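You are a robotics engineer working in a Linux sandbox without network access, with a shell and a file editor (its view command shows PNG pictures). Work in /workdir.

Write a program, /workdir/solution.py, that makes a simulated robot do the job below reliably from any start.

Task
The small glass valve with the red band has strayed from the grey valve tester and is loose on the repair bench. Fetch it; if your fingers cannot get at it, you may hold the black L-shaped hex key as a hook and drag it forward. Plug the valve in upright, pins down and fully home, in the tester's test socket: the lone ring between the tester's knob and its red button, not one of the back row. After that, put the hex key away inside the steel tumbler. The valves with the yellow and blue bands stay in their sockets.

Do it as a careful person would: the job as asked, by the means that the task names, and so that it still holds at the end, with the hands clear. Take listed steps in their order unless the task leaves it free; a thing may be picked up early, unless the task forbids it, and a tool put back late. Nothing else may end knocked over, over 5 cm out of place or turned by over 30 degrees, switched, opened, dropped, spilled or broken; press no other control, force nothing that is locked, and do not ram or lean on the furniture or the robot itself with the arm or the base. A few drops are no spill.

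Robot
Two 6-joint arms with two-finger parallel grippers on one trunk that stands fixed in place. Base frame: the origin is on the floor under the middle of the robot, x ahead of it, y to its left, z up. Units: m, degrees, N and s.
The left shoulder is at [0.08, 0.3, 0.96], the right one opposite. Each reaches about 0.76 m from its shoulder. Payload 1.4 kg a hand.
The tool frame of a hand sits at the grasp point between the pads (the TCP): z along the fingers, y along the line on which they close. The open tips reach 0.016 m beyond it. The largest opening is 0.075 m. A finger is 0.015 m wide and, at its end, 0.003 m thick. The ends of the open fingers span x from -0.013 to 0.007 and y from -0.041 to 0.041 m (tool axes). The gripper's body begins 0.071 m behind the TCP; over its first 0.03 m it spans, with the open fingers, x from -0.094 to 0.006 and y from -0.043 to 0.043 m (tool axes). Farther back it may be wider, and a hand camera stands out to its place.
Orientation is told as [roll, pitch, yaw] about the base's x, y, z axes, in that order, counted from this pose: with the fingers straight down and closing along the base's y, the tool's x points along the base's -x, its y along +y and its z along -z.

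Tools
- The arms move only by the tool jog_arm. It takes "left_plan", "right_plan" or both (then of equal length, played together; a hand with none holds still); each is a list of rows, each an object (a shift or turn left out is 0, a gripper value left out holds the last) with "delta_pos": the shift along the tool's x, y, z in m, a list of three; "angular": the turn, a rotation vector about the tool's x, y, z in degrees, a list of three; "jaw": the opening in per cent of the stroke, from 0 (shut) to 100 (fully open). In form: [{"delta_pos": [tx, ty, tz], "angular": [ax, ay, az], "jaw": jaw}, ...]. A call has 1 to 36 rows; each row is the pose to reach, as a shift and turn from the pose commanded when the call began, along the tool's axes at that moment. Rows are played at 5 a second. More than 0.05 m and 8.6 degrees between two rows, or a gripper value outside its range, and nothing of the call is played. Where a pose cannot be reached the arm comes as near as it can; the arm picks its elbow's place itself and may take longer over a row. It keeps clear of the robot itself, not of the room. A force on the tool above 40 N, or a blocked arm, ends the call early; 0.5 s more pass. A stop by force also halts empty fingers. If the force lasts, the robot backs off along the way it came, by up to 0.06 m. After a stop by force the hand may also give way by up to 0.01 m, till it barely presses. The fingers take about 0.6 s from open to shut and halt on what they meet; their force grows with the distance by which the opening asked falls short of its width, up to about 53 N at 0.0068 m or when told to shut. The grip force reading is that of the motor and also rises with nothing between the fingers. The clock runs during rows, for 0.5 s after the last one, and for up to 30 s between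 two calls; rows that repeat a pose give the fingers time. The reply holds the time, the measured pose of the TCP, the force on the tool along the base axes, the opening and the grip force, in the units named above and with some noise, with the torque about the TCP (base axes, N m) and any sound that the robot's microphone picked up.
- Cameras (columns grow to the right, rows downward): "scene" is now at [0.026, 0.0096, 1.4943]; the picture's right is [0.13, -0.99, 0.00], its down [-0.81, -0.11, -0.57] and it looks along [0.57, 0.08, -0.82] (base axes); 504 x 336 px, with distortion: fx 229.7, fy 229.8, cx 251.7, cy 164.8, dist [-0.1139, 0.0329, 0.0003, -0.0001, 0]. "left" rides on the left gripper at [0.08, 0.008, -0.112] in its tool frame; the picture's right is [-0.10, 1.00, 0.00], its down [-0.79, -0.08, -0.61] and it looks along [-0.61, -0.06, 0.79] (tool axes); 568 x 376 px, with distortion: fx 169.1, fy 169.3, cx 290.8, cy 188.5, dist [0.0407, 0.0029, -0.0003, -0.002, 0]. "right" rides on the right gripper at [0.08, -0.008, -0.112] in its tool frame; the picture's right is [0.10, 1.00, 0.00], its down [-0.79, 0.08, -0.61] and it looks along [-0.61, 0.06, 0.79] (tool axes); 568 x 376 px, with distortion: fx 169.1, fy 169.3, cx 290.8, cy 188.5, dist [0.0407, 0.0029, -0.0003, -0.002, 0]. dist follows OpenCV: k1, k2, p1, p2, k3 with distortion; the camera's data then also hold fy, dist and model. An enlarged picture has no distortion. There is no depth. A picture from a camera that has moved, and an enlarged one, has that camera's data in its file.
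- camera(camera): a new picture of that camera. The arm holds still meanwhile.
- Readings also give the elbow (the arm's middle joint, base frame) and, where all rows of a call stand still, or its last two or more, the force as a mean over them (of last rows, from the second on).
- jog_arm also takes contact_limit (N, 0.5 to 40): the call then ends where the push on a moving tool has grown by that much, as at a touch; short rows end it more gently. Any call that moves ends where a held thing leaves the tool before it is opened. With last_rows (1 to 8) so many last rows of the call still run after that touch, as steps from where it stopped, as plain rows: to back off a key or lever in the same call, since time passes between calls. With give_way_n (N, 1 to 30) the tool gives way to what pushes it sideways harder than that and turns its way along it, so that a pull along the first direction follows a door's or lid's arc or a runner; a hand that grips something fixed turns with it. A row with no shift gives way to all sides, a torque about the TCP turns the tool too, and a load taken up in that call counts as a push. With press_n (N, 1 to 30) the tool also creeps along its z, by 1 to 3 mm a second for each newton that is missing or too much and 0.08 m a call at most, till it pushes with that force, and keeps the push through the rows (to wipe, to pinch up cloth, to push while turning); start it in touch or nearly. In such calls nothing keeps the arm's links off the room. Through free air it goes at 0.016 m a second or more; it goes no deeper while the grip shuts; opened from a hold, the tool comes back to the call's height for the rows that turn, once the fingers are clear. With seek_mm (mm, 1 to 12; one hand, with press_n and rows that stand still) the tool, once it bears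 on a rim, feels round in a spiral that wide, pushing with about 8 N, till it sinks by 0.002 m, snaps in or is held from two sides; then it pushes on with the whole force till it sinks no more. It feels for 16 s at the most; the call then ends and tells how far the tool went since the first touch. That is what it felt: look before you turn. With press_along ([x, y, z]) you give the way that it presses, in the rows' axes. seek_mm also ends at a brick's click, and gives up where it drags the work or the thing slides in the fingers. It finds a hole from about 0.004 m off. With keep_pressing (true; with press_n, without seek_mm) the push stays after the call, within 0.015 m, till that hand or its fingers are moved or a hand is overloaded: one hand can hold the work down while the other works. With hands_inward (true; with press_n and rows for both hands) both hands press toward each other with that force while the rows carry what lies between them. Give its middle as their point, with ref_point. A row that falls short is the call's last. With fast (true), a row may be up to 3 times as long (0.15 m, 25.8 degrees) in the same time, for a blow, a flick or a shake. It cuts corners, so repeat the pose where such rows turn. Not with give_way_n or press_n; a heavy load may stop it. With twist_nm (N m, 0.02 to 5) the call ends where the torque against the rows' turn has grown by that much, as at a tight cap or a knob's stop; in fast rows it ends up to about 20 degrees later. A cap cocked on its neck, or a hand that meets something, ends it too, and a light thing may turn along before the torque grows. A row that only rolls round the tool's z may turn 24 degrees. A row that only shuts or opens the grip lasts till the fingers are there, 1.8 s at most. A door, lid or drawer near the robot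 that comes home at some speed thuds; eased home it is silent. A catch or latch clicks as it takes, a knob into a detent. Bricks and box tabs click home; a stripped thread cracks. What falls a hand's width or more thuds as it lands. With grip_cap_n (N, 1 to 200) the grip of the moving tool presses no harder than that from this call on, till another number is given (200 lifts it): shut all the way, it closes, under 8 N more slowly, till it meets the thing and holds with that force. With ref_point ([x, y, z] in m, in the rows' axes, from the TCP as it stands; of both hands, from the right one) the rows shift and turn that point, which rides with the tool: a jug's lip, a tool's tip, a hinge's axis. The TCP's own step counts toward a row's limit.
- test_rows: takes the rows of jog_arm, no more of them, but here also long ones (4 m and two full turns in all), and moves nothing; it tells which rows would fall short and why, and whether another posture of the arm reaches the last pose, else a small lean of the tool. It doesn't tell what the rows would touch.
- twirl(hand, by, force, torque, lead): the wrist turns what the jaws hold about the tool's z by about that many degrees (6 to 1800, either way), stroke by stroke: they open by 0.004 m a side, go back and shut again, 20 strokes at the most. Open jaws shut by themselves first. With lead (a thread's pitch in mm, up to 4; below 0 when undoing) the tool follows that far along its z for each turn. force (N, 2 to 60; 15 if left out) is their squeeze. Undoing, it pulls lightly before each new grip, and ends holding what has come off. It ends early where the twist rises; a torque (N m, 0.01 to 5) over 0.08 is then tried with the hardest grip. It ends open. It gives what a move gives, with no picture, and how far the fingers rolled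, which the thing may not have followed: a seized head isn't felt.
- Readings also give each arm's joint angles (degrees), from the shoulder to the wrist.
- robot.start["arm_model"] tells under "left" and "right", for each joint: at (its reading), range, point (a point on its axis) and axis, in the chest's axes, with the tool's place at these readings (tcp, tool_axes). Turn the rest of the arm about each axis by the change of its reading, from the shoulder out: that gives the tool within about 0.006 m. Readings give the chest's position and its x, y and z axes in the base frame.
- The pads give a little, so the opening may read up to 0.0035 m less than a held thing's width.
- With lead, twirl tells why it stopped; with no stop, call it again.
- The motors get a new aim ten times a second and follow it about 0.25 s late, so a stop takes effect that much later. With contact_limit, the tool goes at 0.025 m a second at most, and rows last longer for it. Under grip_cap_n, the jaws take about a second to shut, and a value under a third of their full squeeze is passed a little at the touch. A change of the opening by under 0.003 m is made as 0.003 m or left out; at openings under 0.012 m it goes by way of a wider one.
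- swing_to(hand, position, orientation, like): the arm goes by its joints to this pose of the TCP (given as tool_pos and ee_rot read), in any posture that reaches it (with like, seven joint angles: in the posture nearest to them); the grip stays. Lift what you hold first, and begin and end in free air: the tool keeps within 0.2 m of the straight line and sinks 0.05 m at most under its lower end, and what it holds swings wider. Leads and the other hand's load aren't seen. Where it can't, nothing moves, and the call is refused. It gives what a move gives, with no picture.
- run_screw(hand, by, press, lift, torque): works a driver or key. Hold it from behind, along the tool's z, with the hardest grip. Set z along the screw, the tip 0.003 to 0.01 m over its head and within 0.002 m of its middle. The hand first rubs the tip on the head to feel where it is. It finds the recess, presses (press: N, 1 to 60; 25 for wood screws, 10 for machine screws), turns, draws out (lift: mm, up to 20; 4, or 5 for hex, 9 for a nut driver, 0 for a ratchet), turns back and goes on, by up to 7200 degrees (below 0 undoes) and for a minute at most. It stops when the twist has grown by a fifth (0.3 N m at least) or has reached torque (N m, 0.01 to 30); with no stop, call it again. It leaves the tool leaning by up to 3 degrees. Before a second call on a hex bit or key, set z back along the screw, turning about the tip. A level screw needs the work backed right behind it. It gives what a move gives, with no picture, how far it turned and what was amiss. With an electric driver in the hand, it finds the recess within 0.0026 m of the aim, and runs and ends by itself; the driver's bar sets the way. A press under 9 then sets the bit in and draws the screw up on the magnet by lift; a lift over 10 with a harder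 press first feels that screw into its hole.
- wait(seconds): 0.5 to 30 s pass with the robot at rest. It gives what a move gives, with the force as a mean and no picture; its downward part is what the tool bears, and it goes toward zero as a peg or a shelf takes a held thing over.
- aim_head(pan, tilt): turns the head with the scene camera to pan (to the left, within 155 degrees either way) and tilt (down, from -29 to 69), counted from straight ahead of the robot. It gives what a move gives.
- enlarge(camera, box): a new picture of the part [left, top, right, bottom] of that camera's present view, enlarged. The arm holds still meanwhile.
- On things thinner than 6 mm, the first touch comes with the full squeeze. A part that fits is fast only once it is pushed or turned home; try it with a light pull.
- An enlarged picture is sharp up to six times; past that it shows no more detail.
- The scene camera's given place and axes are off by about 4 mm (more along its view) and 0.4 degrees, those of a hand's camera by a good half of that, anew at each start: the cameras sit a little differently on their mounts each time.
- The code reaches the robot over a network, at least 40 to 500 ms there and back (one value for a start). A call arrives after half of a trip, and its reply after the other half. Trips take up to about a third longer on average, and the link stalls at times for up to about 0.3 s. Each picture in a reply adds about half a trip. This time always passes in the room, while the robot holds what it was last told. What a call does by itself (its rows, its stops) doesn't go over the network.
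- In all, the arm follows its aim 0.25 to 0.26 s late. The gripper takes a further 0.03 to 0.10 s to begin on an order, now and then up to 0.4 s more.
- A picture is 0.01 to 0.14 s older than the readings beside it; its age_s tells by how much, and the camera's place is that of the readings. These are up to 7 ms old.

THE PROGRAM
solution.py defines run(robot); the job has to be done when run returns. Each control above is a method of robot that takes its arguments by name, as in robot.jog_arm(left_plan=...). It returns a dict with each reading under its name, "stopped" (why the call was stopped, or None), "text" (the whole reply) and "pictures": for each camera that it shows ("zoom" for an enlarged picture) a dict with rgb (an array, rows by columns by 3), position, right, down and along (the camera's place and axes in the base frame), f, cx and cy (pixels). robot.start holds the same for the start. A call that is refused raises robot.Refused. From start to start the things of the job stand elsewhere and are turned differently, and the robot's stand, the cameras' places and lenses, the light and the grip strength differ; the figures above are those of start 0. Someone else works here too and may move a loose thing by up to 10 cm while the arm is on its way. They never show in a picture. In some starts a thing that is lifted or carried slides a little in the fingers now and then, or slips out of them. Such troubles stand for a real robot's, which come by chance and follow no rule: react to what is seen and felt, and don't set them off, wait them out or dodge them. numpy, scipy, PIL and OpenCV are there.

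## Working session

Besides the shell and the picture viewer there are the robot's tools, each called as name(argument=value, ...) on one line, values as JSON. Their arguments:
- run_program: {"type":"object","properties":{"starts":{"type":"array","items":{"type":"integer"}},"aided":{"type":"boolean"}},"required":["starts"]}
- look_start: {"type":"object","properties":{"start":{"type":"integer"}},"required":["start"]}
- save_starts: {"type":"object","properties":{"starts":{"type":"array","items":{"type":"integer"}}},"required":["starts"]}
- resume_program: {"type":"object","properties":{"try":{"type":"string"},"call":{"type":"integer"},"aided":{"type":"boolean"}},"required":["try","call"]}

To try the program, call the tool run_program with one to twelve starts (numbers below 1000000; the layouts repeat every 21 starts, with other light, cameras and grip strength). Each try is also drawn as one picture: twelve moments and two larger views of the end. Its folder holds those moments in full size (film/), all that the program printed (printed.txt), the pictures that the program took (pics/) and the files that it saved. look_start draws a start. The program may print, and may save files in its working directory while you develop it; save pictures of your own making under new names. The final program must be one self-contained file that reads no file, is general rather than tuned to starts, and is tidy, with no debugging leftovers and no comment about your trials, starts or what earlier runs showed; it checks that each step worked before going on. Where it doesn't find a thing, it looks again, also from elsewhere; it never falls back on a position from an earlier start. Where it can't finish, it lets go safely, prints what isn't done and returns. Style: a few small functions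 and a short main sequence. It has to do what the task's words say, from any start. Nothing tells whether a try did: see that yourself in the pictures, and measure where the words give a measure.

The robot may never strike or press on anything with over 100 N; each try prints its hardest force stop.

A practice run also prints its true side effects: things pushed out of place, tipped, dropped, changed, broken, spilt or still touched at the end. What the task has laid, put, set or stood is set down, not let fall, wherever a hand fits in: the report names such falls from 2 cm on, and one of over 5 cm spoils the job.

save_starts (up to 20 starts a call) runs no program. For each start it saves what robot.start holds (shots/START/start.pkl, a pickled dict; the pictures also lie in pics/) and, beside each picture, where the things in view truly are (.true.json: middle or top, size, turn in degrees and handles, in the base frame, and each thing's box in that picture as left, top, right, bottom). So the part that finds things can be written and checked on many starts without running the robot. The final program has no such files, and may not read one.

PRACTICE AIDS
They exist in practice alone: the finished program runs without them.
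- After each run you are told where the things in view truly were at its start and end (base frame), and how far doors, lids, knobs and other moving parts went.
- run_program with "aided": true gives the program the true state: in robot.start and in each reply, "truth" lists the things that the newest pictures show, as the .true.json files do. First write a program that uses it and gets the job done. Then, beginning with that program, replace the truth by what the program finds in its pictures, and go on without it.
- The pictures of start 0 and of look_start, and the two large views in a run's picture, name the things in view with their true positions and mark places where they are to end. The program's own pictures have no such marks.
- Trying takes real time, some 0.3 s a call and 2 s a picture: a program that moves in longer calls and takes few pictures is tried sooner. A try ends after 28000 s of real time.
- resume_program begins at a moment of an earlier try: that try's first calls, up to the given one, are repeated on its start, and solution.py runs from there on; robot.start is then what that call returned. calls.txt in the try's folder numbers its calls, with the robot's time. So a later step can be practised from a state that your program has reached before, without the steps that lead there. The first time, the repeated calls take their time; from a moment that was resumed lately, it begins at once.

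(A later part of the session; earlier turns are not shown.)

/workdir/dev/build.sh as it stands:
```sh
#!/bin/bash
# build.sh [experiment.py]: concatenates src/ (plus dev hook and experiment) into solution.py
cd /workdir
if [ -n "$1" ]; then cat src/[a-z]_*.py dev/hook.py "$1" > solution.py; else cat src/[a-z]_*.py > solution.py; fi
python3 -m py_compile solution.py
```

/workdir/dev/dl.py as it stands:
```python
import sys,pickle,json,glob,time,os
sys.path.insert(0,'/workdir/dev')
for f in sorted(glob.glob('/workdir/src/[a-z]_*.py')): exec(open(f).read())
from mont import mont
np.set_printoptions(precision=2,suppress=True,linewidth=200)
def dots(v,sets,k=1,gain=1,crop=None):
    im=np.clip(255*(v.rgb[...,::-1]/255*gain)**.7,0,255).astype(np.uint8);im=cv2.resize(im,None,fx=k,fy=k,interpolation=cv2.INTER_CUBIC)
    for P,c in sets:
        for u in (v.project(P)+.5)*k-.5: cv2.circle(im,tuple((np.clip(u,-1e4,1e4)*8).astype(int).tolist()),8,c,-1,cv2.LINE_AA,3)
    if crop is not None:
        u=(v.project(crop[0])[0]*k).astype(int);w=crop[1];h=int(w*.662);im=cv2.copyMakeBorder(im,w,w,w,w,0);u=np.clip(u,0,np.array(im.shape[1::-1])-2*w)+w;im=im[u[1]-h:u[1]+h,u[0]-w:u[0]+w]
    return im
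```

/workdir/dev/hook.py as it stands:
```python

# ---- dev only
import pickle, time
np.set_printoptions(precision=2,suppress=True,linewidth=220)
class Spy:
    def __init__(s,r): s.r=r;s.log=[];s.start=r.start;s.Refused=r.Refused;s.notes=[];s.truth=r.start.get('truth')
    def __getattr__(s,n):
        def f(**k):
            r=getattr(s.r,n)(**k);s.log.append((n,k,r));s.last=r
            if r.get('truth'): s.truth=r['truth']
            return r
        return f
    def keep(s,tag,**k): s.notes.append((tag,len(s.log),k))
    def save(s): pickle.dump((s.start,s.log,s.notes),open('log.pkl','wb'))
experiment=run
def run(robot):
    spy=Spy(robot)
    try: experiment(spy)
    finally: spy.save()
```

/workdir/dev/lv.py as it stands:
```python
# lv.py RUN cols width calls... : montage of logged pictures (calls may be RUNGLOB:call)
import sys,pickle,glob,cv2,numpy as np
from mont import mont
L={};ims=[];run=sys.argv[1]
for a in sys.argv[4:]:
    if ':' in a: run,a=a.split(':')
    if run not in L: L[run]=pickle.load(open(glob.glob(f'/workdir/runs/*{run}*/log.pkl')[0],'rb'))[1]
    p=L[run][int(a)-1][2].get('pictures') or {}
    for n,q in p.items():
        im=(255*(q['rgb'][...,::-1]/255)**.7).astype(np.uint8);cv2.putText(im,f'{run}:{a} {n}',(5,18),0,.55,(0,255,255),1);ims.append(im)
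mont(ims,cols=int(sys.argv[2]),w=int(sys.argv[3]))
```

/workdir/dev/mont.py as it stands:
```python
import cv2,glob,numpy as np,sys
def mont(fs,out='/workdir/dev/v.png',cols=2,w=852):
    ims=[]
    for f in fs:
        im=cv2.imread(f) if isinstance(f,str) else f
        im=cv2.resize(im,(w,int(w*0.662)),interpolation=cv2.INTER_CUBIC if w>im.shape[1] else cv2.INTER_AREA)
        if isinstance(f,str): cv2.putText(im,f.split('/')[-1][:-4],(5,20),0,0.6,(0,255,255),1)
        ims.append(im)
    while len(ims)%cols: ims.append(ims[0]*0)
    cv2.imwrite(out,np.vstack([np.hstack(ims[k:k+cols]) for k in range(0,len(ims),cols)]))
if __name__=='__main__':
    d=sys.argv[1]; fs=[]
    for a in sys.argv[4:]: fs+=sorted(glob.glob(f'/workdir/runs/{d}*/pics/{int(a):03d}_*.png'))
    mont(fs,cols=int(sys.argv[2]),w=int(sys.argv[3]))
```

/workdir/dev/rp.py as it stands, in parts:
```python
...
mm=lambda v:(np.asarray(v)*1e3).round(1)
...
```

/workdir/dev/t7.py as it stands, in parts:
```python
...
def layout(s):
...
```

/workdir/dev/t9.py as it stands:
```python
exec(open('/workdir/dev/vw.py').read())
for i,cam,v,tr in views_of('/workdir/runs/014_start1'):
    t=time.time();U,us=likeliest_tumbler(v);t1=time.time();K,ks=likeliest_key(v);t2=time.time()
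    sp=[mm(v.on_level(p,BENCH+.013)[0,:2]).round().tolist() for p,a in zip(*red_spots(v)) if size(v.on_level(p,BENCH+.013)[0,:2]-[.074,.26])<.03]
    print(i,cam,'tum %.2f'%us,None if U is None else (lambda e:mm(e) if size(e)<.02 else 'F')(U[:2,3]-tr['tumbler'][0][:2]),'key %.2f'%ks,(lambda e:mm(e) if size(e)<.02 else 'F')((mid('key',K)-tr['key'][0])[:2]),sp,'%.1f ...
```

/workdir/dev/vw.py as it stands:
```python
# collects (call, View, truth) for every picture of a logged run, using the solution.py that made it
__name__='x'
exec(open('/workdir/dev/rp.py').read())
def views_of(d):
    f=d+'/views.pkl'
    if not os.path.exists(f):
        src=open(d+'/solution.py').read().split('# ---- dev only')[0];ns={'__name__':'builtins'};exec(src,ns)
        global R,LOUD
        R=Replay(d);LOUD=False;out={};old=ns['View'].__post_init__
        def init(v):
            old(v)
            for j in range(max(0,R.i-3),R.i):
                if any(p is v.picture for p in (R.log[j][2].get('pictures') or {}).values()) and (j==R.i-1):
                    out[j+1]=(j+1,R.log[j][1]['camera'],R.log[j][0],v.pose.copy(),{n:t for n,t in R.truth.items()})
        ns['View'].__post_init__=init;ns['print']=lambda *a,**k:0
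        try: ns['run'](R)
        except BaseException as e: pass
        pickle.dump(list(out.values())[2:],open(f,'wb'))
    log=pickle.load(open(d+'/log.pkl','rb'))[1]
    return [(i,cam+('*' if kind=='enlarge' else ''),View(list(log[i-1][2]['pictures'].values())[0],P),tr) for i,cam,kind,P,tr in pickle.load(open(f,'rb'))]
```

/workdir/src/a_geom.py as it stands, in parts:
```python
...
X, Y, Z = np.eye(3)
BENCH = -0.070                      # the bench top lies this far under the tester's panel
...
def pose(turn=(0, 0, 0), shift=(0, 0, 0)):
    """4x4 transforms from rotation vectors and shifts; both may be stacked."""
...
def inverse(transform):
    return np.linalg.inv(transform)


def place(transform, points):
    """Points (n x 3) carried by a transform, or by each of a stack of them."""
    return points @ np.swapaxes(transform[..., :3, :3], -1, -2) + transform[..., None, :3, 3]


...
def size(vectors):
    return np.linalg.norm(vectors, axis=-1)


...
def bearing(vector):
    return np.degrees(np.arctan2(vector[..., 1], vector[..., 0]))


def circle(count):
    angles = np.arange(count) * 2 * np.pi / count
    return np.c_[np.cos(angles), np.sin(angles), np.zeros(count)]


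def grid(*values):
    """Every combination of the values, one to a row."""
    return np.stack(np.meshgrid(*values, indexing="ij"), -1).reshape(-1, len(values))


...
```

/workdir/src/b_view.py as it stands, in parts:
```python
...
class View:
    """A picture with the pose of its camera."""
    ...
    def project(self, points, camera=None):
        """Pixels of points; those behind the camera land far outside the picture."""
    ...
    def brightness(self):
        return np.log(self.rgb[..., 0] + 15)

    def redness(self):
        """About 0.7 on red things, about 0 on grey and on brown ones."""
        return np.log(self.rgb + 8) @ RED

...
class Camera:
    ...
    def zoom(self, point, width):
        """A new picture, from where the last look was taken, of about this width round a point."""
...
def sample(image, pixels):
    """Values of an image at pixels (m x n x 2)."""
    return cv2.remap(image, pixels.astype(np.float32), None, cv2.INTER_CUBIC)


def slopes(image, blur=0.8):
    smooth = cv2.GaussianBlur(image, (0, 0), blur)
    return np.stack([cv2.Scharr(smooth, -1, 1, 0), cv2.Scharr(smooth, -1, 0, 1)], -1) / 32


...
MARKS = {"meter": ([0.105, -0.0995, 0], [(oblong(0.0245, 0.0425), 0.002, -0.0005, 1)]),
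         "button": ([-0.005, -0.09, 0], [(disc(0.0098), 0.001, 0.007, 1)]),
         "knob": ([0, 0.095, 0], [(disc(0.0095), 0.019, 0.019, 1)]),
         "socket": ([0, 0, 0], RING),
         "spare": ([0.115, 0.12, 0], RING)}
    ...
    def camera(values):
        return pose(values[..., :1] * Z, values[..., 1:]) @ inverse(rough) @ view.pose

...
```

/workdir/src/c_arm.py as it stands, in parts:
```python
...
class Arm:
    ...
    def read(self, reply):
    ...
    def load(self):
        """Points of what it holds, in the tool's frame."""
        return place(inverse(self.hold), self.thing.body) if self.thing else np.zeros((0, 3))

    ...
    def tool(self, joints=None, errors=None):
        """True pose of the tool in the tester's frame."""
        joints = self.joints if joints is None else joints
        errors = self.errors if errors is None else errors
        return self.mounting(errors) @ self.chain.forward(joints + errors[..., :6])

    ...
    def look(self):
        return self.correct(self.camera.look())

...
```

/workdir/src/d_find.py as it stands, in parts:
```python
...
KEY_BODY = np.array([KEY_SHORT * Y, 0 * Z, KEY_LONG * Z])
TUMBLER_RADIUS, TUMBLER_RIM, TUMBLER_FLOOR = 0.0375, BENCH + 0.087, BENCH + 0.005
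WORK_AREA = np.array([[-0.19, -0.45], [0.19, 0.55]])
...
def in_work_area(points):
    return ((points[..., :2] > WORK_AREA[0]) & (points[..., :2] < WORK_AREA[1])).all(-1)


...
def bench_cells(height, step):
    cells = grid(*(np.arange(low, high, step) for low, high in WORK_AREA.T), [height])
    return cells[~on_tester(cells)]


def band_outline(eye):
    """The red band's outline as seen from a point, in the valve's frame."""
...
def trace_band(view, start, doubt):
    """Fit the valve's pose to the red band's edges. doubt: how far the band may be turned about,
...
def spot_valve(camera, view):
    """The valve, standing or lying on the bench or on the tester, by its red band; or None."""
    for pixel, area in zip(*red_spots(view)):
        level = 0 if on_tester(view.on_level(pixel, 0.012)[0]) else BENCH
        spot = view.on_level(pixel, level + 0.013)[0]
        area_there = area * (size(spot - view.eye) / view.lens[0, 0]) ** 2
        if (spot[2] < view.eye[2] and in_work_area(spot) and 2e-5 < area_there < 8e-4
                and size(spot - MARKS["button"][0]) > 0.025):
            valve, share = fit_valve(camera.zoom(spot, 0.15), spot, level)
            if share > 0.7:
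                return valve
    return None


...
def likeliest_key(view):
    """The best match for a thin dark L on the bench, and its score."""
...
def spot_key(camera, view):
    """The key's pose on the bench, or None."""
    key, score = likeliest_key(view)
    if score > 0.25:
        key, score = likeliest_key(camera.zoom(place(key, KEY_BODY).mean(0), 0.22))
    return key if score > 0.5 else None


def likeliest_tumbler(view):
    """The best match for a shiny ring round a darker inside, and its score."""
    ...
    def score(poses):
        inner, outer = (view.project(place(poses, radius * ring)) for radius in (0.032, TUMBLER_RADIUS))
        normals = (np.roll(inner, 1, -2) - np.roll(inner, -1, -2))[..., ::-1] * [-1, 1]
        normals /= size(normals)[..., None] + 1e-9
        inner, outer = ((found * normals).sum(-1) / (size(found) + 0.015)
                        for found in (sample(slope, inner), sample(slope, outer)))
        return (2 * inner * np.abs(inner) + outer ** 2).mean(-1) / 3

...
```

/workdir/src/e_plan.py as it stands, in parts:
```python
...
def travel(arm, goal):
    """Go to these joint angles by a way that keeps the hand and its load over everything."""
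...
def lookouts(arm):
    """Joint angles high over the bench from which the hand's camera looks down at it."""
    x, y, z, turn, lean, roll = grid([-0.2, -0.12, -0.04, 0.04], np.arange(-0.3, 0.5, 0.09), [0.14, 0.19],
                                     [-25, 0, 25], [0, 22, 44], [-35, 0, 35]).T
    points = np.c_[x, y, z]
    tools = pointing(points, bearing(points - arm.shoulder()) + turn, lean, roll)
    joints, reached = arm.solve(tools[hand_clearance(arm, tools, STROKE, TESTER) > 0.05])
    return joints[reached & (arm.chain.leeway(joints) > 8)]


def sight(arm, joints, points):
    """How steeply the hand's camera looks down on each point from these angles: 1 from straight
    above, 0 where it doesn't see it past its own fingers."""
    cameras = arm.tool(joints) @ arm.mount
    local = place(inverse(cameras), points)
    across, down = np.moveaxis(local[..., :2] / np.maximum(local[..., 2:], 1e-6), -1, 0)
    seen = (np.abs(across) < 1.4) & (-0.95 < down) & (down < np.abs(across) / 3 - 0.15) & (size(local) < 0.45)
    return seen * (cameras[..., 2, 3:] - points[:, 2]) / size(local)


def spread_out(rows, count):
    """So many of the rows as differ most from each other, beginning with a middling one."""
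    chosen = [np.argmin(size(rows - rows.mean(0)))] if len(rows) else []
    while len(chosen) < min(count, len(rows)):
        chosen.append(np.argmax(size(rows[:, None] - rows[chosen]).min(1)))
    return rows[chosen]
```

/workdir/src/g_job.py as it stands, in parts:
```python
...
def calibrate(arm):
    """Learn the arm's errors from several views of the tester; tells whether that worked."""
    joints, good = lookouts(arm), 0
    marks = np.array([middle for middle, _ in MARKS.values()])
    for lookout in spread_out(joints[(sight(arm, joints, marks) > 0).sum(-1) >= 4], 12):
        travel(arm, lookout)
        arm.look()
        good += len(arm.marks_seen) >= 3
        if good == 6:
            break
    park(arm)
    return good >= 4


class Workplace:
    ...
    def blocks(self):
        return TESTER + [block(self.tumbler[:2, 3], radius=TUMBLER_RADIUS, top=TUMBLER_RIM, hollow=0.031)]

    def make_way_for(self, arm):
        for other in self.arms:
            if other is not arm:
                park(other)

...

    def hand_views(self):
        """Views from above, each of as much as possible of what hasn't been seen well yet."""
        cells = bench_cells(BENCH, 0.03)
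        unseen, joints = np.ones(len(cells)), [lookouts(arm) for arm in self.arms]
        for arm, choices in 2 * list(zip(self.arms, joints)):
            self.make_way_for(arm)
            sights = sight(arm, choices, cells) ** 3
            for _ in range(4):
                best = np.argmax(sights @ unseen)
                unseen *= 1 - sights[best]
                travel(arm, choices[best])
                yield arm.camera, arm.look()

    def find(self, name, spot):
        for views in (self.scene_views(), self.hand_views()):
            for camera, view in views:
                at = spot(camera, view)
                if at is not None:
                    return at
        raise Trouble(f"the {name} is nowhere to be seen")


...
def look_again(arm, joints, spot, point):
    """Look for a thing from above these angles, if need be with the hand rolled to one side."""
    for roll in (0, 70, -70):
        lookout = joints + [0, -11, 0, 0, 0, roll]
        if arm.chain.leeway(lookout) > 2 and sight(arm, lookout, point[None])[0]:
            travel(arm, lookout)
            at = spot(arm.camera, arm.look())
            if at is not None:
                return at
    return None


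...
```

View /workdir/dev/v.png

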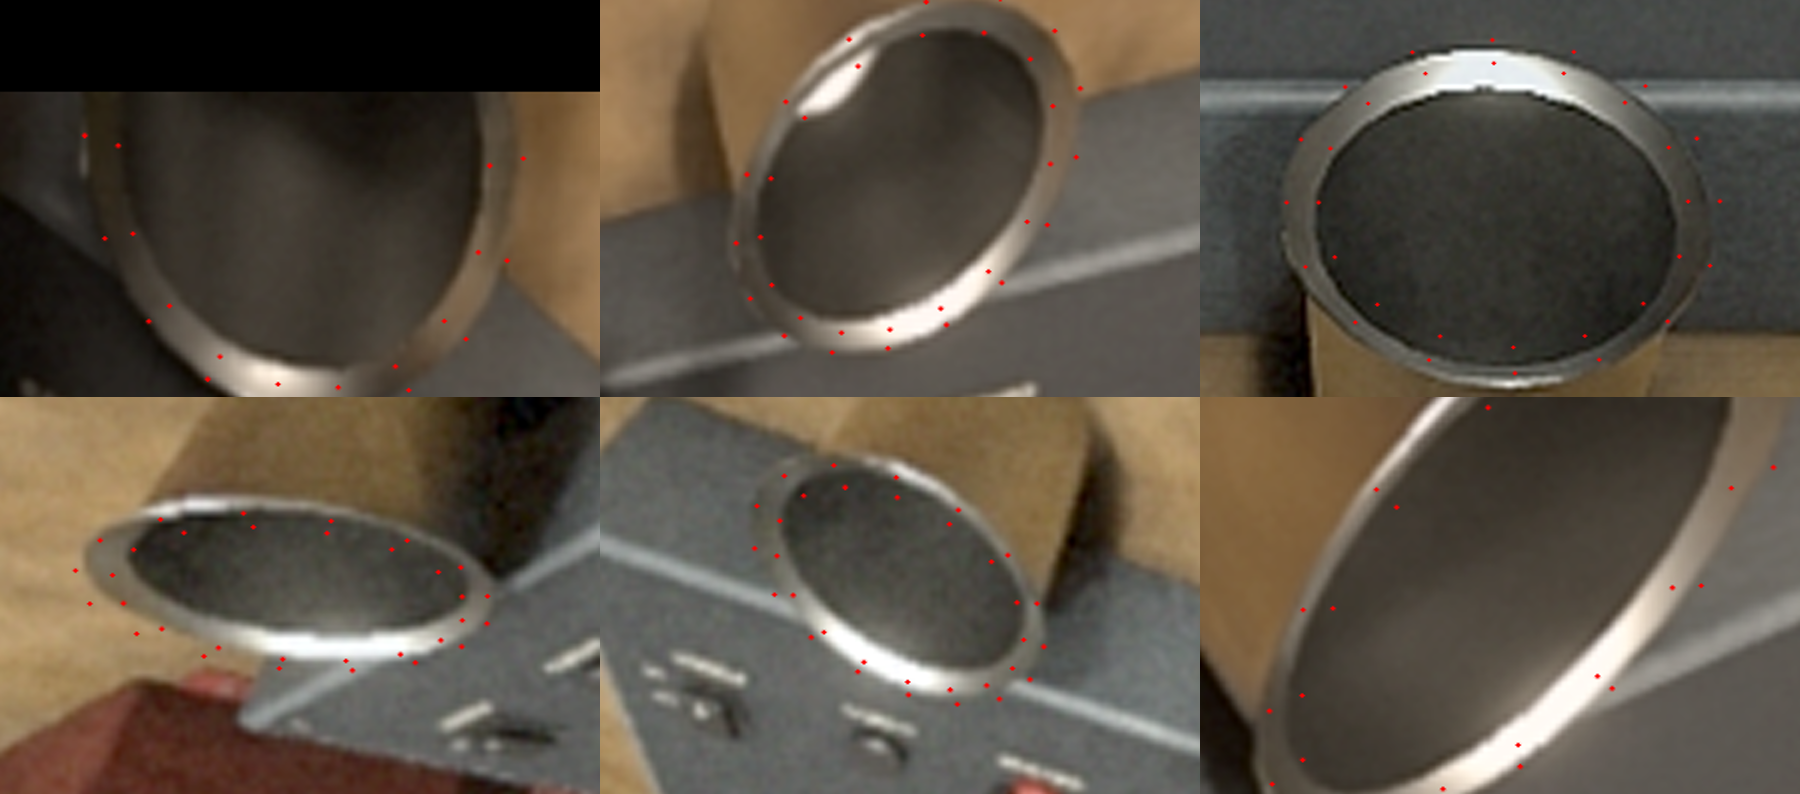

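```bash
cd /workdir && cat > dev/t10.py <<'EOF'
exec(open('/workdir/dev/vw.py').read())
V=[(v,tr) for i,cam,v,tr in views_of('/workdir/runs/014_start1') if i in(39,52,58,27,47,56,60,72,76,78,81,29,31)]
ring=circle(28);G=grid(np.arange(.028,.040,.0005),np.arange(-.010,.003,.001));tot=np.zeros((2,len(G)))
for v,tr in V:
    c=tr['tumbler'][0]*[1,1,0]+TUMBLER_RIM*Z;sl=slopes(v.brightness(),1)
    P=v.project(c+G[:,:1,None]*ring+G[:,1:,None]*Z);n=(np.roll(P,1,-2)-np.roll(P,-1,-2))[...,::-1]*[-1,1];n/=size(n)[...,None]
    f=sample(sl,P);a=(f*n).sum(-1);tot[0]+=(a/(size(f)+.015)*abs(a)/(size(f)+.015)).mean(-1);tot[1]+=np.sqrt(abs(a)).mean(-1)
tot/=len(V)
for k in(np.argsort(tot[0])[:4],np.argsort(-tot[0])[:4],np.argsort(-tot[1])[:4]):print(np.c_[G[k]*1e3,tot.T[k]].tolist())
EOF
python3 dev/t10.py | sed 's/\([0-9]\.[0-9][0-9]\)[0-9]*/\1/g'
```

```text
[[35.50, -8.67e-15, nan, nan], [36.00, -4.00, nan, nan], [36.00, -5.00, nan, nan], [36.00, -6.00, nan, nan]]
[[35.50, -8.67e-15, nan, nan], [36.00, -4.00, nan, nan], [36.00, -5.00, nan, nan], [36.00, -6.00, nan, nan]]
[[35.50, -8.67e-15, nan, nan], [36.00, -4.00, nan, nan], [36.00, -5.00, nan, nan], [36.00, -6.00, nan, nan]]/workdir/dev/t10.py:6: RuntimeWarning: invalid value encountered in divide
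  P=v.project(c+G[:,:1,None]*ring+G[:,1:,None]*Z);n=(np.roll(P,1,-2)-np.roll(P,-1,-2))[...,::-1]*[-1,1];n/=size(n)[...,None]
```

```bash
cd /workdir && sed -i 's/n\/=size(n)\[...,None\]/n\/=size(n)[...,None]+1e-9/' dev/t10.py && python3 dev/t10.py | sed 's/\([0-9]\.[0-9][0-9]\)[0-9]*/\1/g'
```

```text
[[31.5, -6.00, -0.56, 0.36], [32.0, -6.00, -0.55, 0.35], [31.00, -6.00, -0.55, 0.35], [31.5, -5.00, -0.55, 0.35]]
[[39.50, -3.00, 0.20, 0.23], [39.00, -4.00, 0.19, 0.24], [39.50, -4.00, 0.19, 0.23], [38.50, -4.00, 0.19, 0.25]]
[[31.5, -6.00, -0.56, 0.36], [31.00, -6.00, -0.55, 0.35], [31.5, -5.00, -0.55, 0.35], [32.0, -6.00, -0.55, 0.35]]
```

```bash
cd /workdir && python3 - <<'EOF'
p='src/d_find.py';s=open(p).read()
s=s.replace('''        inner, outer = (view.project(place(poses, radius * ring)) for radius in (0.032, TUMBLER_RADIUS))
        normals = (np.roll(inner, 1, -2) - np.roll(inner, -1, -2))[..., ::-1] * [-1, 1]
''','''        inner = view.project(place(poses, TUMBLER_BORE * ring - 0.0055 * Z))
        outer = view.project(place(poses, TUMBLER_RADIUS * ring - 0.002 * Z))
        normals = (np.roll(inner, 1, -2) - np.roll(inner, -1, -2))[..., ::-1] * [1, -1]
''')
s=s.replace('TUMBLER_RADIUS, TUMBLER_RIM, TUMBLER_FLOOR = 0.0375, BENCH + 0.087, BENCH + 0.005','TUMBLER_RADIUS, TUMBLER_BORE = 0.0372, 0.0315\nTUMBLER_RIM, TUMBLER_FLOOR = BENCH + 0.087, BENCH + 0.005')
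open(p,'w').write(s)
EOF
sed -i 's/hollow=0.031)/hollow=TUMBLER_BORE)/' src/g_job.py
python3 dev/t9.py | awk '{print $1,$2,$4,$5,$6,$7}' | sed 's/key.*//' | tr '\n' ';'
```

```text
8 left 0.82 [0. 1.] ;10 left 0.76 [ 0.7 -0.3];12 left 0.54 F ;14 left 0.69 [-0.7 -1. ];16 left 0.54 F ;18 left 0.81 [ 0.4 -0.6];21 right 0.55 F ;23 right 0.74 [ 0.3 -0.7];25 right 0.77 [2.3 0. ];27 right 0.70 [3. 1.6] ;29 right 0.68 [0.3 0.4] ;31 right 0.77 [ 0. -0.3];33 scene 0.72 [1. 2.] ;34 scene* 0.37 F ;35 scene* 0.32 F ;36 scene 0.72 [1. 2.2] ;37 scene* 0.39 F ;38 scene* 0.31 F ;39 scene* 0.79 [0. 1.3] ;40 scene* 0.38 F ;41 scene* 0.31 F ;42 scene* 0.62 [0. 1.] ;44 left 0.70 [0. 2.2] ;45 left* 0.23 F ;47 left 0.82 [-0.6 1.6] ;48 left* 0.35 F ;50 left 0.46 F ;52 left 0.78 [-0.7 -2. ];53 left* 0.31 F ;56 right 0.82 [0.1 0.3] ;58 right 0.74 [1.3 0.3] ;60 right 0.59 F ;62 right 0.45 F ;63 right* 0.17 F ;66 left 0.49 F ;68 left 0.46 F ;70 left 0.43 F ;72 left 0.50 F ;73 left* 0.40 F ;76 right 0.45 F ;78 right 0.66 F ;79 right* 0.10 F ;81 right 0.47 F ;83 right 0.74 [2. 1.3] ;84 right* 0.31 F ;
```

```bash
cd /workdir && python3 - <<'EOF'
p='src/d_find.py';s=open(p).read()
s=s.replace('''    if score > 0.25:
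        rim, score = likeliest_tumbler(camera.zoom(rim[:3, 3], 0.3))
    return rim if score > 0.4 else None''','''    if score > 0.5:
        rim, score = likeliest_tumbler(camera.zoom(rim[:3, 3], 0.3))
    return rim if score > 0.55 else None''')
s=s.replace('''    if score > 0.25:
        key, score = likeliest_key(camera.zoom(place(key, KEY_BODY).mean(0), 0.22))
    return key if score > 0.5 else None''','''    if score > 0.55:
        key, score = likeliest_key(camera.zoom(place(key, KEY_BODY).mean(0), 0.22))
    return key if score > 0.85 else None''')
s=s.replace('''        area_there = area * (size(spot - view.eye) / view.lens[0, 0]) ** 2
        if (spot[2] < view.eye[2] and in_work_area(spot) and 2e-5 < area_there < 8e-4
                and size(spot - MARKS["button"][0]) > 0.025):''','''        scale = size(spot - view.eye) / view.lens[0, 0]
        off_button = size(pixel - view.project(MARKS["button"][0] + 0.004 * Z)[0])
        if in_work_area(spot) and 4e-5 < area * scale ** 2 < 8e-4 and off_button * scale > 0.015:''')
open(p,'w').write(s)
p='src/e_plan.py';s=open(p).read()
s=s.replace("[0, 22, 44], [-35, 0, 35]).T","[0, 22, 44], [-70, -35, 0, 35, 70]).T")
i=s.index('def sight');j=s.index('def spread_out')
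s=s[:i]+'''def in_sight(arm, joints, points):
    """Which of the points the hand's camera would see, past its own fingers, from these angles."""
    local = place(inverse(arm.tool(joints) @ arm.mount), points)
    across, down = np.moveaxis(local[..., :2] / np.maximum(local[..., 2:], 1e-6), -1, 0)
    return (np.abs(across) < 1.4) & (-0.95 < down) & (down < np.abs(across) / 3 - 0.15) & (size(local) < 0.45)


def survey(arm, count):
    """Lookouts that together show the bench round the tester from the right and from the left,
    so that nothing stays hidden behind the gear on it."""
    joints, cells = lookouts(arm), bench_cells(BENCH, 0.03)
    rays = (arm.tool(joints) @ arm.mount)[:, None, :3, 3] - cells
    slants = rays / size(rays)[..., None] @ np.array([[-0.1, -0.7, 0.7], [-0.1, 0.7, 0.7]]).T
    shown = in_sight(arm, joints, cells)[..., None] * np.maximum(slants, 0) ** 8
    unseen = np.exp(-size(cells - 0.1 * X) ** 2 / 0.1)[:, None] * np.ones(2)
    for _ in range(count):
        best = np.argmax((shown * unseen).sum((1, 2)))
        unseen *= 1 - shown[best]
        yield joints[best]


'''+s[j:]
open(p,'w').write(s)
p='src/g_job.py';s=open(p).read()
s=s.replace('(sight(arm, joints, marks) > 0).sum(-1)','in_sight(arm, joints, marks).sum(-1)').replace('sight(arm, lookout, point[None])[0]','in_sight(arm, lookout, point[None])[0]')
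i=s.index('    def hand_views');j=s.index('    def find(')
s=s[:i]+'''    def hand_views(self):
        for arm in self.arms:
            self.make_way_for(arm)
            for lookout in survey(arm, 8):
                travel(arm, lookout)
                yield arm.camera, arm.look()

'''+s[j:]
open(p,'w').write(s)
EOF
cat > dev/t8.py <<'EOF'
__name__='x'
exec(open('/workdir/dev/t7.py').read())
P=np.array([[.074,.26,BENCH+.013]])
for s in (0,3,4,8,11,13,44):
    r,arms,T,S=layout(s)
    for a in arms[:1+(s not in(4,44))]:
        out=[]
        for q in survey(a,8):
            d=(a.tool(q)@a.mount)[:3,3]-P[0]
            out.append('%d/%d'%(bearing(-d),np.degrees(np.arcsin(d[2]/size(d)))) if in_sight(a,q,P)[0] else '-')
        print(s,a.side,out)
EOF
python3 dev/t8.py
```

```text
0 left ['-21/47', '61/46', '-', '-59/53', '-', '53/35', '-', '-51/44']
0 right ['-', '-', '-', '27/35', '-', '-', '-', '27/35']
3 left ['-37/41', '52/35', '-', '-', '49/57', '-', '-62/52', '-53/39']
3 right ['-', '-', '-', '26/36', '-', '-', '-', '-']
4 left ['72/46', '-8/52', '-', '-', '-56/50', '60/35', '-', '-']
8 left ['64/47', '-17/46', '-', '-', '-40/46', '-', '-', '56/58']
8 right ['-', '-', '-', '-', '-', '-', '-', '-']
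11 left ['-45/42', '-', '38/42', '-73/42', '-', '-', '-', '-']
11 right ['64/33', '-', '-', '-3/38', '65/46', '-', '12/47', '-']
13 left ['-40/42', '-', '-', '45/57', '-65/53', '-', '-', '-69/43']
13 right ['61/36', '-', '-', '12/38', '-', '47/40', '-', '-']
44 left ['65/46', '-14/53', '-', '-', '-51/53', '-', '-', '54/35']
```

```bash
cd /workdir && dev/build.sh dev/x0.py
```

```text
(no output)
```

run_program(starts=[1], aided=true)

```text
start 1: the program ran to its end; ended at 305 s after 146 calls; force stops 0; side effects: none; picture: runs/015_start1/film.png
truly, at the start (base frame, m): banded valve middle [0.7, 0.32, 0.853], turned 0.0 degrees; valve tester test socket middle [0.626, 0.06, 0.892], turned -90.0 degrees; hex key middle [0.53, 0.216, 0.822], turned 105.0 degrees; steel tumbler middle [0.527, -0.068, 0.864], turned -15.0 degrees; heater voltage knob middle [0.626, 0.155, 0.899], turned to 0.0 degrees (shut 0.0, open 120.0); valve tester power switch middle [0.626, -0.14, 0.896], turned to -7.0 degrees (shut -7.0, open 7.0); shorts test button middle [0.621, -0.085, 0.894], slid to -0.0 (shut 0.0, open 0.003); crimping lever middle [0.599, -0.55, 1.007], turned to -50.0 degrees (shut -50.0, open 3.0); emission test button middle [0.621, -0.03, 0.894], slid to -0.0 (shut 0.0, open 0.003); small parts drawer middle [0.636, 0.5, 0.716], slid to 0.0 (shut 0.0, open 0.3); banded valve middle [0.741, 0.13, 0.918], turned -90.0 degrees; waxing sponge middle [0.536, -0.67, 0.836]; banded valve middle [0.741, 0.08, 0.918], turned -90.0 degrees; soldering iron middle [0.781, 0.53, 0.863], turned -90.0 degrees; string drawer middle [0.636, 0.0, 0.716], slid to 0.0 (shut 0.0, open 0.3); soldering iron stand middle [0.756, 0.53, 0.846], turned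 -90.0 degrees
truly, at the end (base frame, m): banded valve middle [0.623, 0.06, 0.919], turned -34.0 degrees; valve tester test socket middle [0.626, 0.06, 0.892], turned -90.0 degrees; hex key middle [0.525, -0.058, 0.868], turned -21.0 degrees; steel tumbler middle [0.521, -0.069, 0.864], turned -16.0 degrees; crimping lever middle [0.599, -0.55, 1.007], turned to -50.0 degrees (shut -50.0, open 3.0); waxing sponge middle [0.536, -0.67, 0.836]; pickup winder crank middle [0.548, -0.37, 0.895], turned to 0.0 degrees (shut 0.0, open 360.0)
truly, parts that move: heater voltage knob turns from 0 (shut) to 120 (open) degrees: 0 at the start, 0 to 0 on the way, 0 at the end; valve tester power switch turns from -7 (shut) to 7 (open) degrees: -7 at the start, -7 to -7 on the way, -7 at the end; shorts test button slides from 0 (shut) to 3 (open) mm: -0 at the start, -0 to -0 on the way, -0 at the end; crimping lever turns from -50 (shut) to 3 (open) degrees: -50 at the start, -50 to -50 on the way, -50 at the end; emission test button slides from 0 (shut) to 3 (open) mm: -0 at the start, -0 to -0 on the way, -0 at the end; small parts drawer slides from 0 (shut) to 300 (open) mm: 0 at the start, 0 to 0 on the way, 0 at the end; string drawer slides from 0 (shut) to 300 (open) mm: 0 at the start, 0 to 0 on the way, 0 at the end; pickup winder crank turns from 0 (shut) to 360 (open) degrees: 0 at the start, 0 to 0 on the way, 0 at the end
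```

```bash
cd /workdir && python3 dev/rp.py '015*' 2>&1 | tail -70
```

```text
== 015_start1 146 calls
19 cal left True [ 0.4 -0.4  0.4  4.   1.5  0.3  0.7 -0.1  0. ] [12. -4.  8.]
32 cal right True [ 0.5 -0.6  0.9  1.3  0.9  0.  -0.3  0.   0.1] [ 4. -1.  6.]
34 tum 0.41 [-18. 299.] [ -99 -128  -26] yaw-15 tilt0
35 tum 0.80 [ -99. -127.] [ -99 -128  -26] yaw-15 tilt0
36 tum 0.81 [ -99. -127.] [ -99 -128  -26] yaw-15 tilt0
46 valve 0.00 [-156.  390.  -57.] 
47 valve 0.44 [-198.7  449.7  -58.7] 
51 valve 0.56 [ 108.7 -352.9  -60.3] [ 74 260 -37] yaw0 tilt0
52 valve 0.56 [ 130.  -403.3  -58.6] [ 74 260 -37] yaw0 tilt0
55 valve 0.56 [  41.2 -227.4   10.2] [ 74 260 -37] yaw0 tilt0
58 valve 0.34 [-204.3  128.2  -58. ] 
59 valve 0.47 [-209.3  120.6  -61.5] 
62 valve 0.28 [-134.3  241.7  -59.7] 
63 valve 0.38 [-162.1  287.5  -60.2] 
64 valve 0.44 [-212.   337.   -60.9] 
65 valve 0.47 [-170.9  361.8  -58.1] 
66 valve 0.41 [-153.   449.1  -37. ] 
69 valve 0.50 [  52.9 -242.8   11.7] 
72 valve 0.28 [-190.3   77.1  -37. ] 
78 valve 0.91 [ 68.5 257.  -37. ] [ 74 260 -37] yaw0 tilt0
78 plan valve left hold 10 None
83 valve 0.81 [ 72.6 260.1 -37. ] [ 74 260 -37] yaw0 tilt0
89 grip 20.0 [ 72.6 260.1 -37. ]
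90 grip 20.0 [ 77.2 260.7  -3.7]
93 grip 20.0 [-1.2  1.2 44.7]
95 measured [11.6 -3.2 40.9] [6.2 0.3] ['meter', 'socket'] [ 0  1 46] yaw-24 tilt1
98 ! None snap
99 pressed 20 [ 8.2 -5.4 -9.8] tips 82.4
107 tum 0.37 [-19. 300.] [ -99 -128  -26] yaw-15 tilt0
108 tum 0.80 [ -99. -127.] [ -99 -128  -26] yaw-15 tilt0
109 tum 0.79 [ -99. -127.] [ -99 -128  -26] yaw-15 tilt0
111 key 1.20 [-97. 157. -68.] [-96 156 -68] yaw105 tilt0
112 key 1.20 [-97. 156. -68.] [-96 156 -68] yaw105 tilt0
112 plan key left hold 46 None
114 key 1.19 [-96. 156. -68.] [-96 156 -68] yaw105 tilt0
115 key 1.20 [-97. 157. -68.] [-96 156 -68] yaw105 tilt0
121 pressed 3 [-92.2 190.4 -50.9] tips 1.2
124 pressed 3 [-89.9 190.6 -50.9] tips 1.2
125 grip 4.9 [-96.9 157.3 -67.5]
126 grip 4.9 [-94.  157.7 -43. ]
129 tum 0.50 [ 171. -306.] [ -99 -128  -26] yaw-15 tilt0
133 tum 0.36 [-18. 299.] [ -99 -128  -26] yaw-15 tilt0
134 tum 0.80 [ -99. -127.] [ -99 -128  -26] yaw-15 tilt0
135 tum 0.79 [ -99. -127.] [ -99 -128  -26] yaw-15 tilt0
139 grip 4.1 [-100.4 -130.2  122.9]
```

```bash
cd /workdir && python3 - <<'EOF'
import pickle
l=pickle.load(open('/workdir/runs/015_start1/log.pkl','rb'))[1]
print([(i+1,k['camera']+('*' if n[0]=='e' else '')) for i,(n,k,r) in enumerate(l) if r.get('pictures') and i>40])
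print([t for t in l[103][2]['truth'] if t['name']=='banded valve'])
EOF
python3 dev/lv.py 015 3 600 49 50 78 82 83 95 104 115 129
```

```text
[(43, 'left'), (45, 'left'), (46, 'left*'), (47, 'left*'), (50, 'left'), (51, 'left*'), (52, 'left*'), (54, 'left'), (55, 'left*'), (57, 'left'), (58, 'left*'), (59, 'left*'), (61, 'left'), (62, 'left*'), (63, 'left*'), (64, 'left*'), (65, 'left*'), (66, 'left*'), (68, 'left'), (69, 'left*'), (71, 'left'), (72, 'left*'), (77, 'right'), (78, 'right*'), (82, 'left'), (83, 'left*'), (94, 'left'), (95, 'left*'), (102, 'left'), (103, 'left*'), (106, 'scene'), (107, 'scene*'), (108, 'scene*'), (109, 'scene*'), (110, 'scene'), (111, 'scene*'), (112, 'scene*'), (114, 'left'), (115, 'left*'), (129, 'left'), (132, 'scene'), (133, 'scene*'), (134, 'scene*'), (135, 'scene*')]
[{'name': 'banded valve', 'centre': [0.623, 0.06, 0.919], 'size': [0.021, 0.021, 0.066], 'yaw': -34.0, 'tilt': 6, 'foot_top_z': [0.885, 0.953]}]
```

View /workdir/dev/v.png

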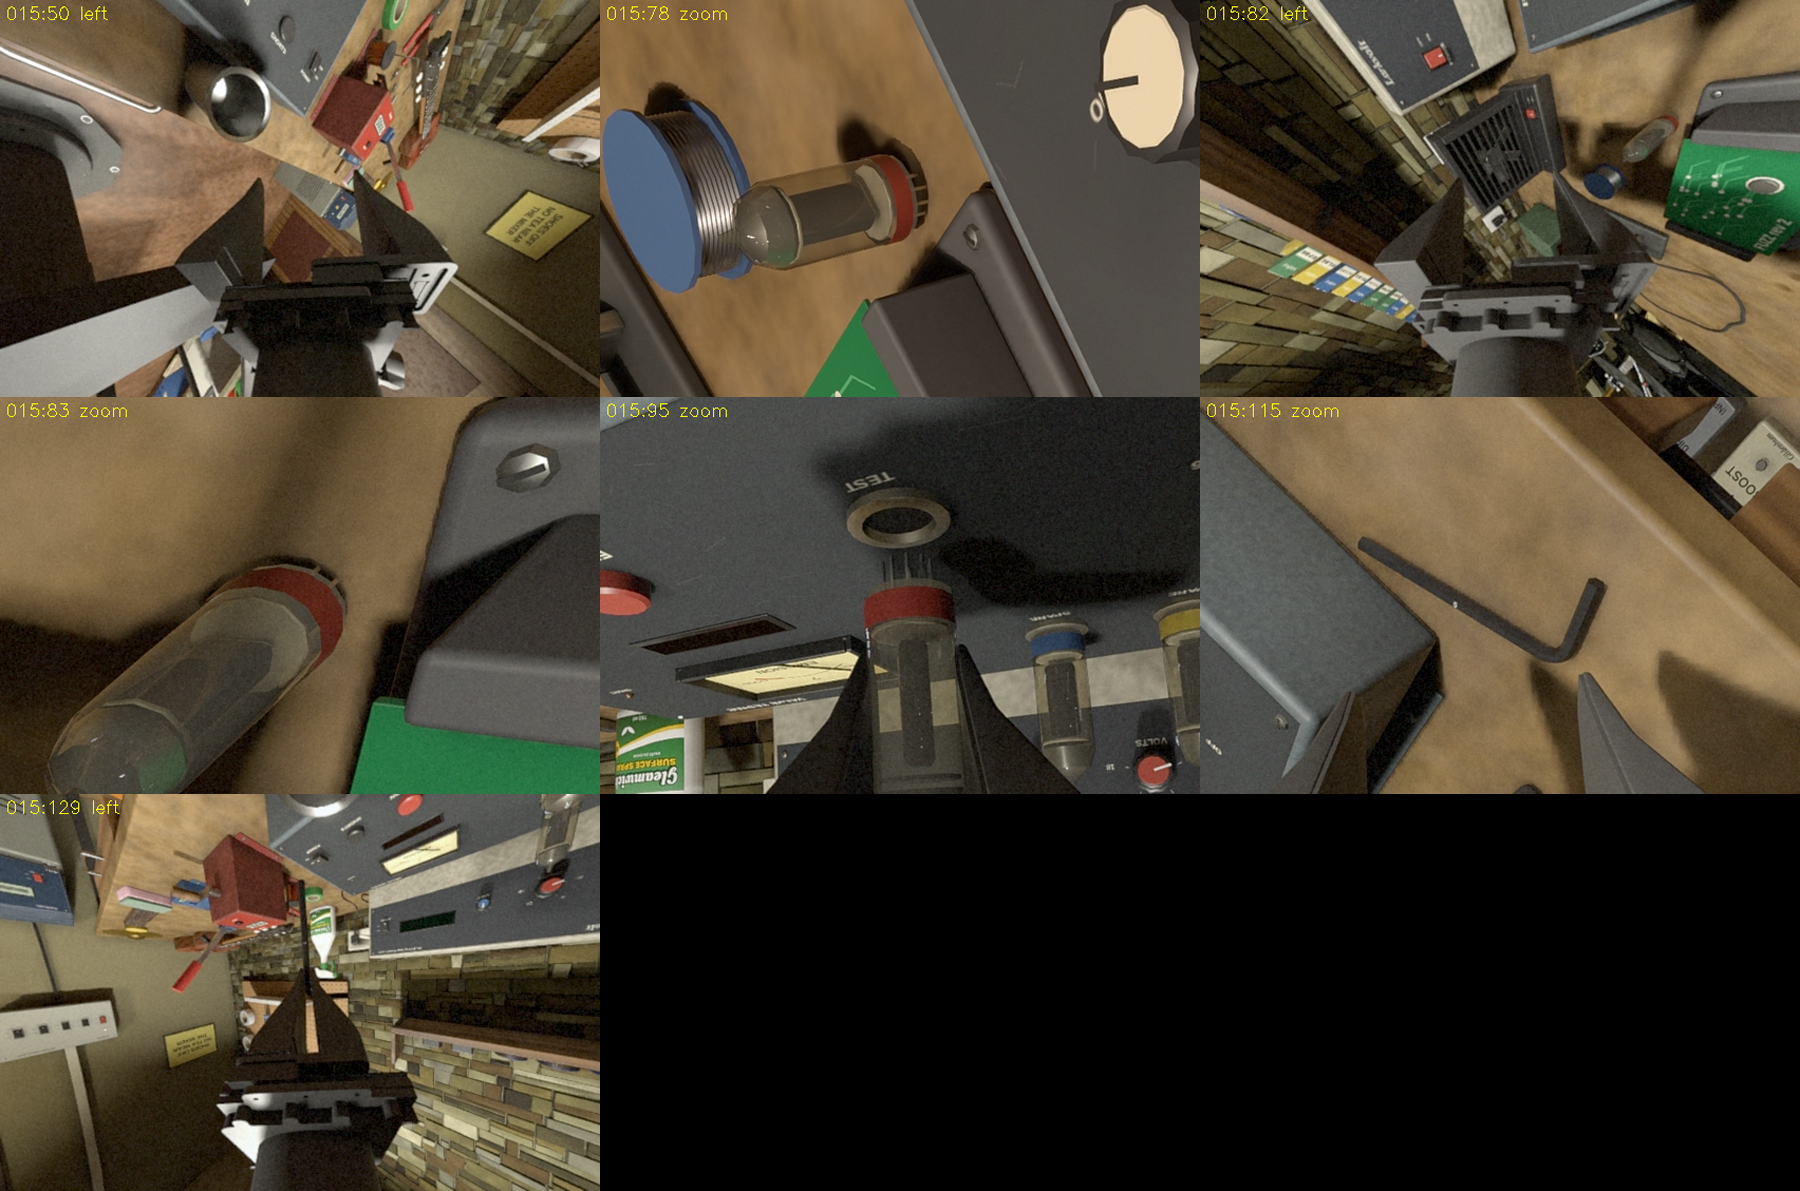

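```bash
cd /workdir && cat > dev/t10.py <<'EOF'
exec(open('/workdir/dev/vw.py').read())
ims=[]
for i,cam,v,tr in views_of('/workdir/runs/015_start1'):
    if i in(78,83,95):
        at=pose(shift=tr['valve'][0]-.033*Z)
        P,_=band_outline(place(inverse(at),v.eye[None])[0]);c=place(at,.013*Z[None])
        fit,sh=trace_band(v,at,[3,3,.01,.004,.004,.004]);print(i,mm(fit[:3,3]-at[:3,3]),np.degrees(fit[:2,2]),sh)
        P2,_=band_outline(place(inverse(fit),v.eye[None])[0])
        ims.append(dots(v,[(place(at,P),(0,255,0)),(place(fit,P2),(255,255,0))],k=5,gain=1.5,crop=(c,400 if i!=83 else 520)))
        v2=View(v.picture,v.pose);v2.rgb=np.repeat(np.clip(v.redness()*250+20,0,255)[...,None],3,2)
        ims.append(dots(v2,[(place(at,P),(0,255,0))],k=5,crop=(c,400 if i!=83 else 520)))
mont(ims[::2]+ims[1::2],cols=3,w=600)
EOF
python3 dev/t10.py
```

```text
78 [-8.1 -8.2  9.7] [-0.44 -2.72] 0.90625
83 [-2.3 -1.5  7.2] [-0.72 -1.87] 0.8125
95 [ 0.1  0.1 -0.3] [1.09 0.23] 0.78125
```

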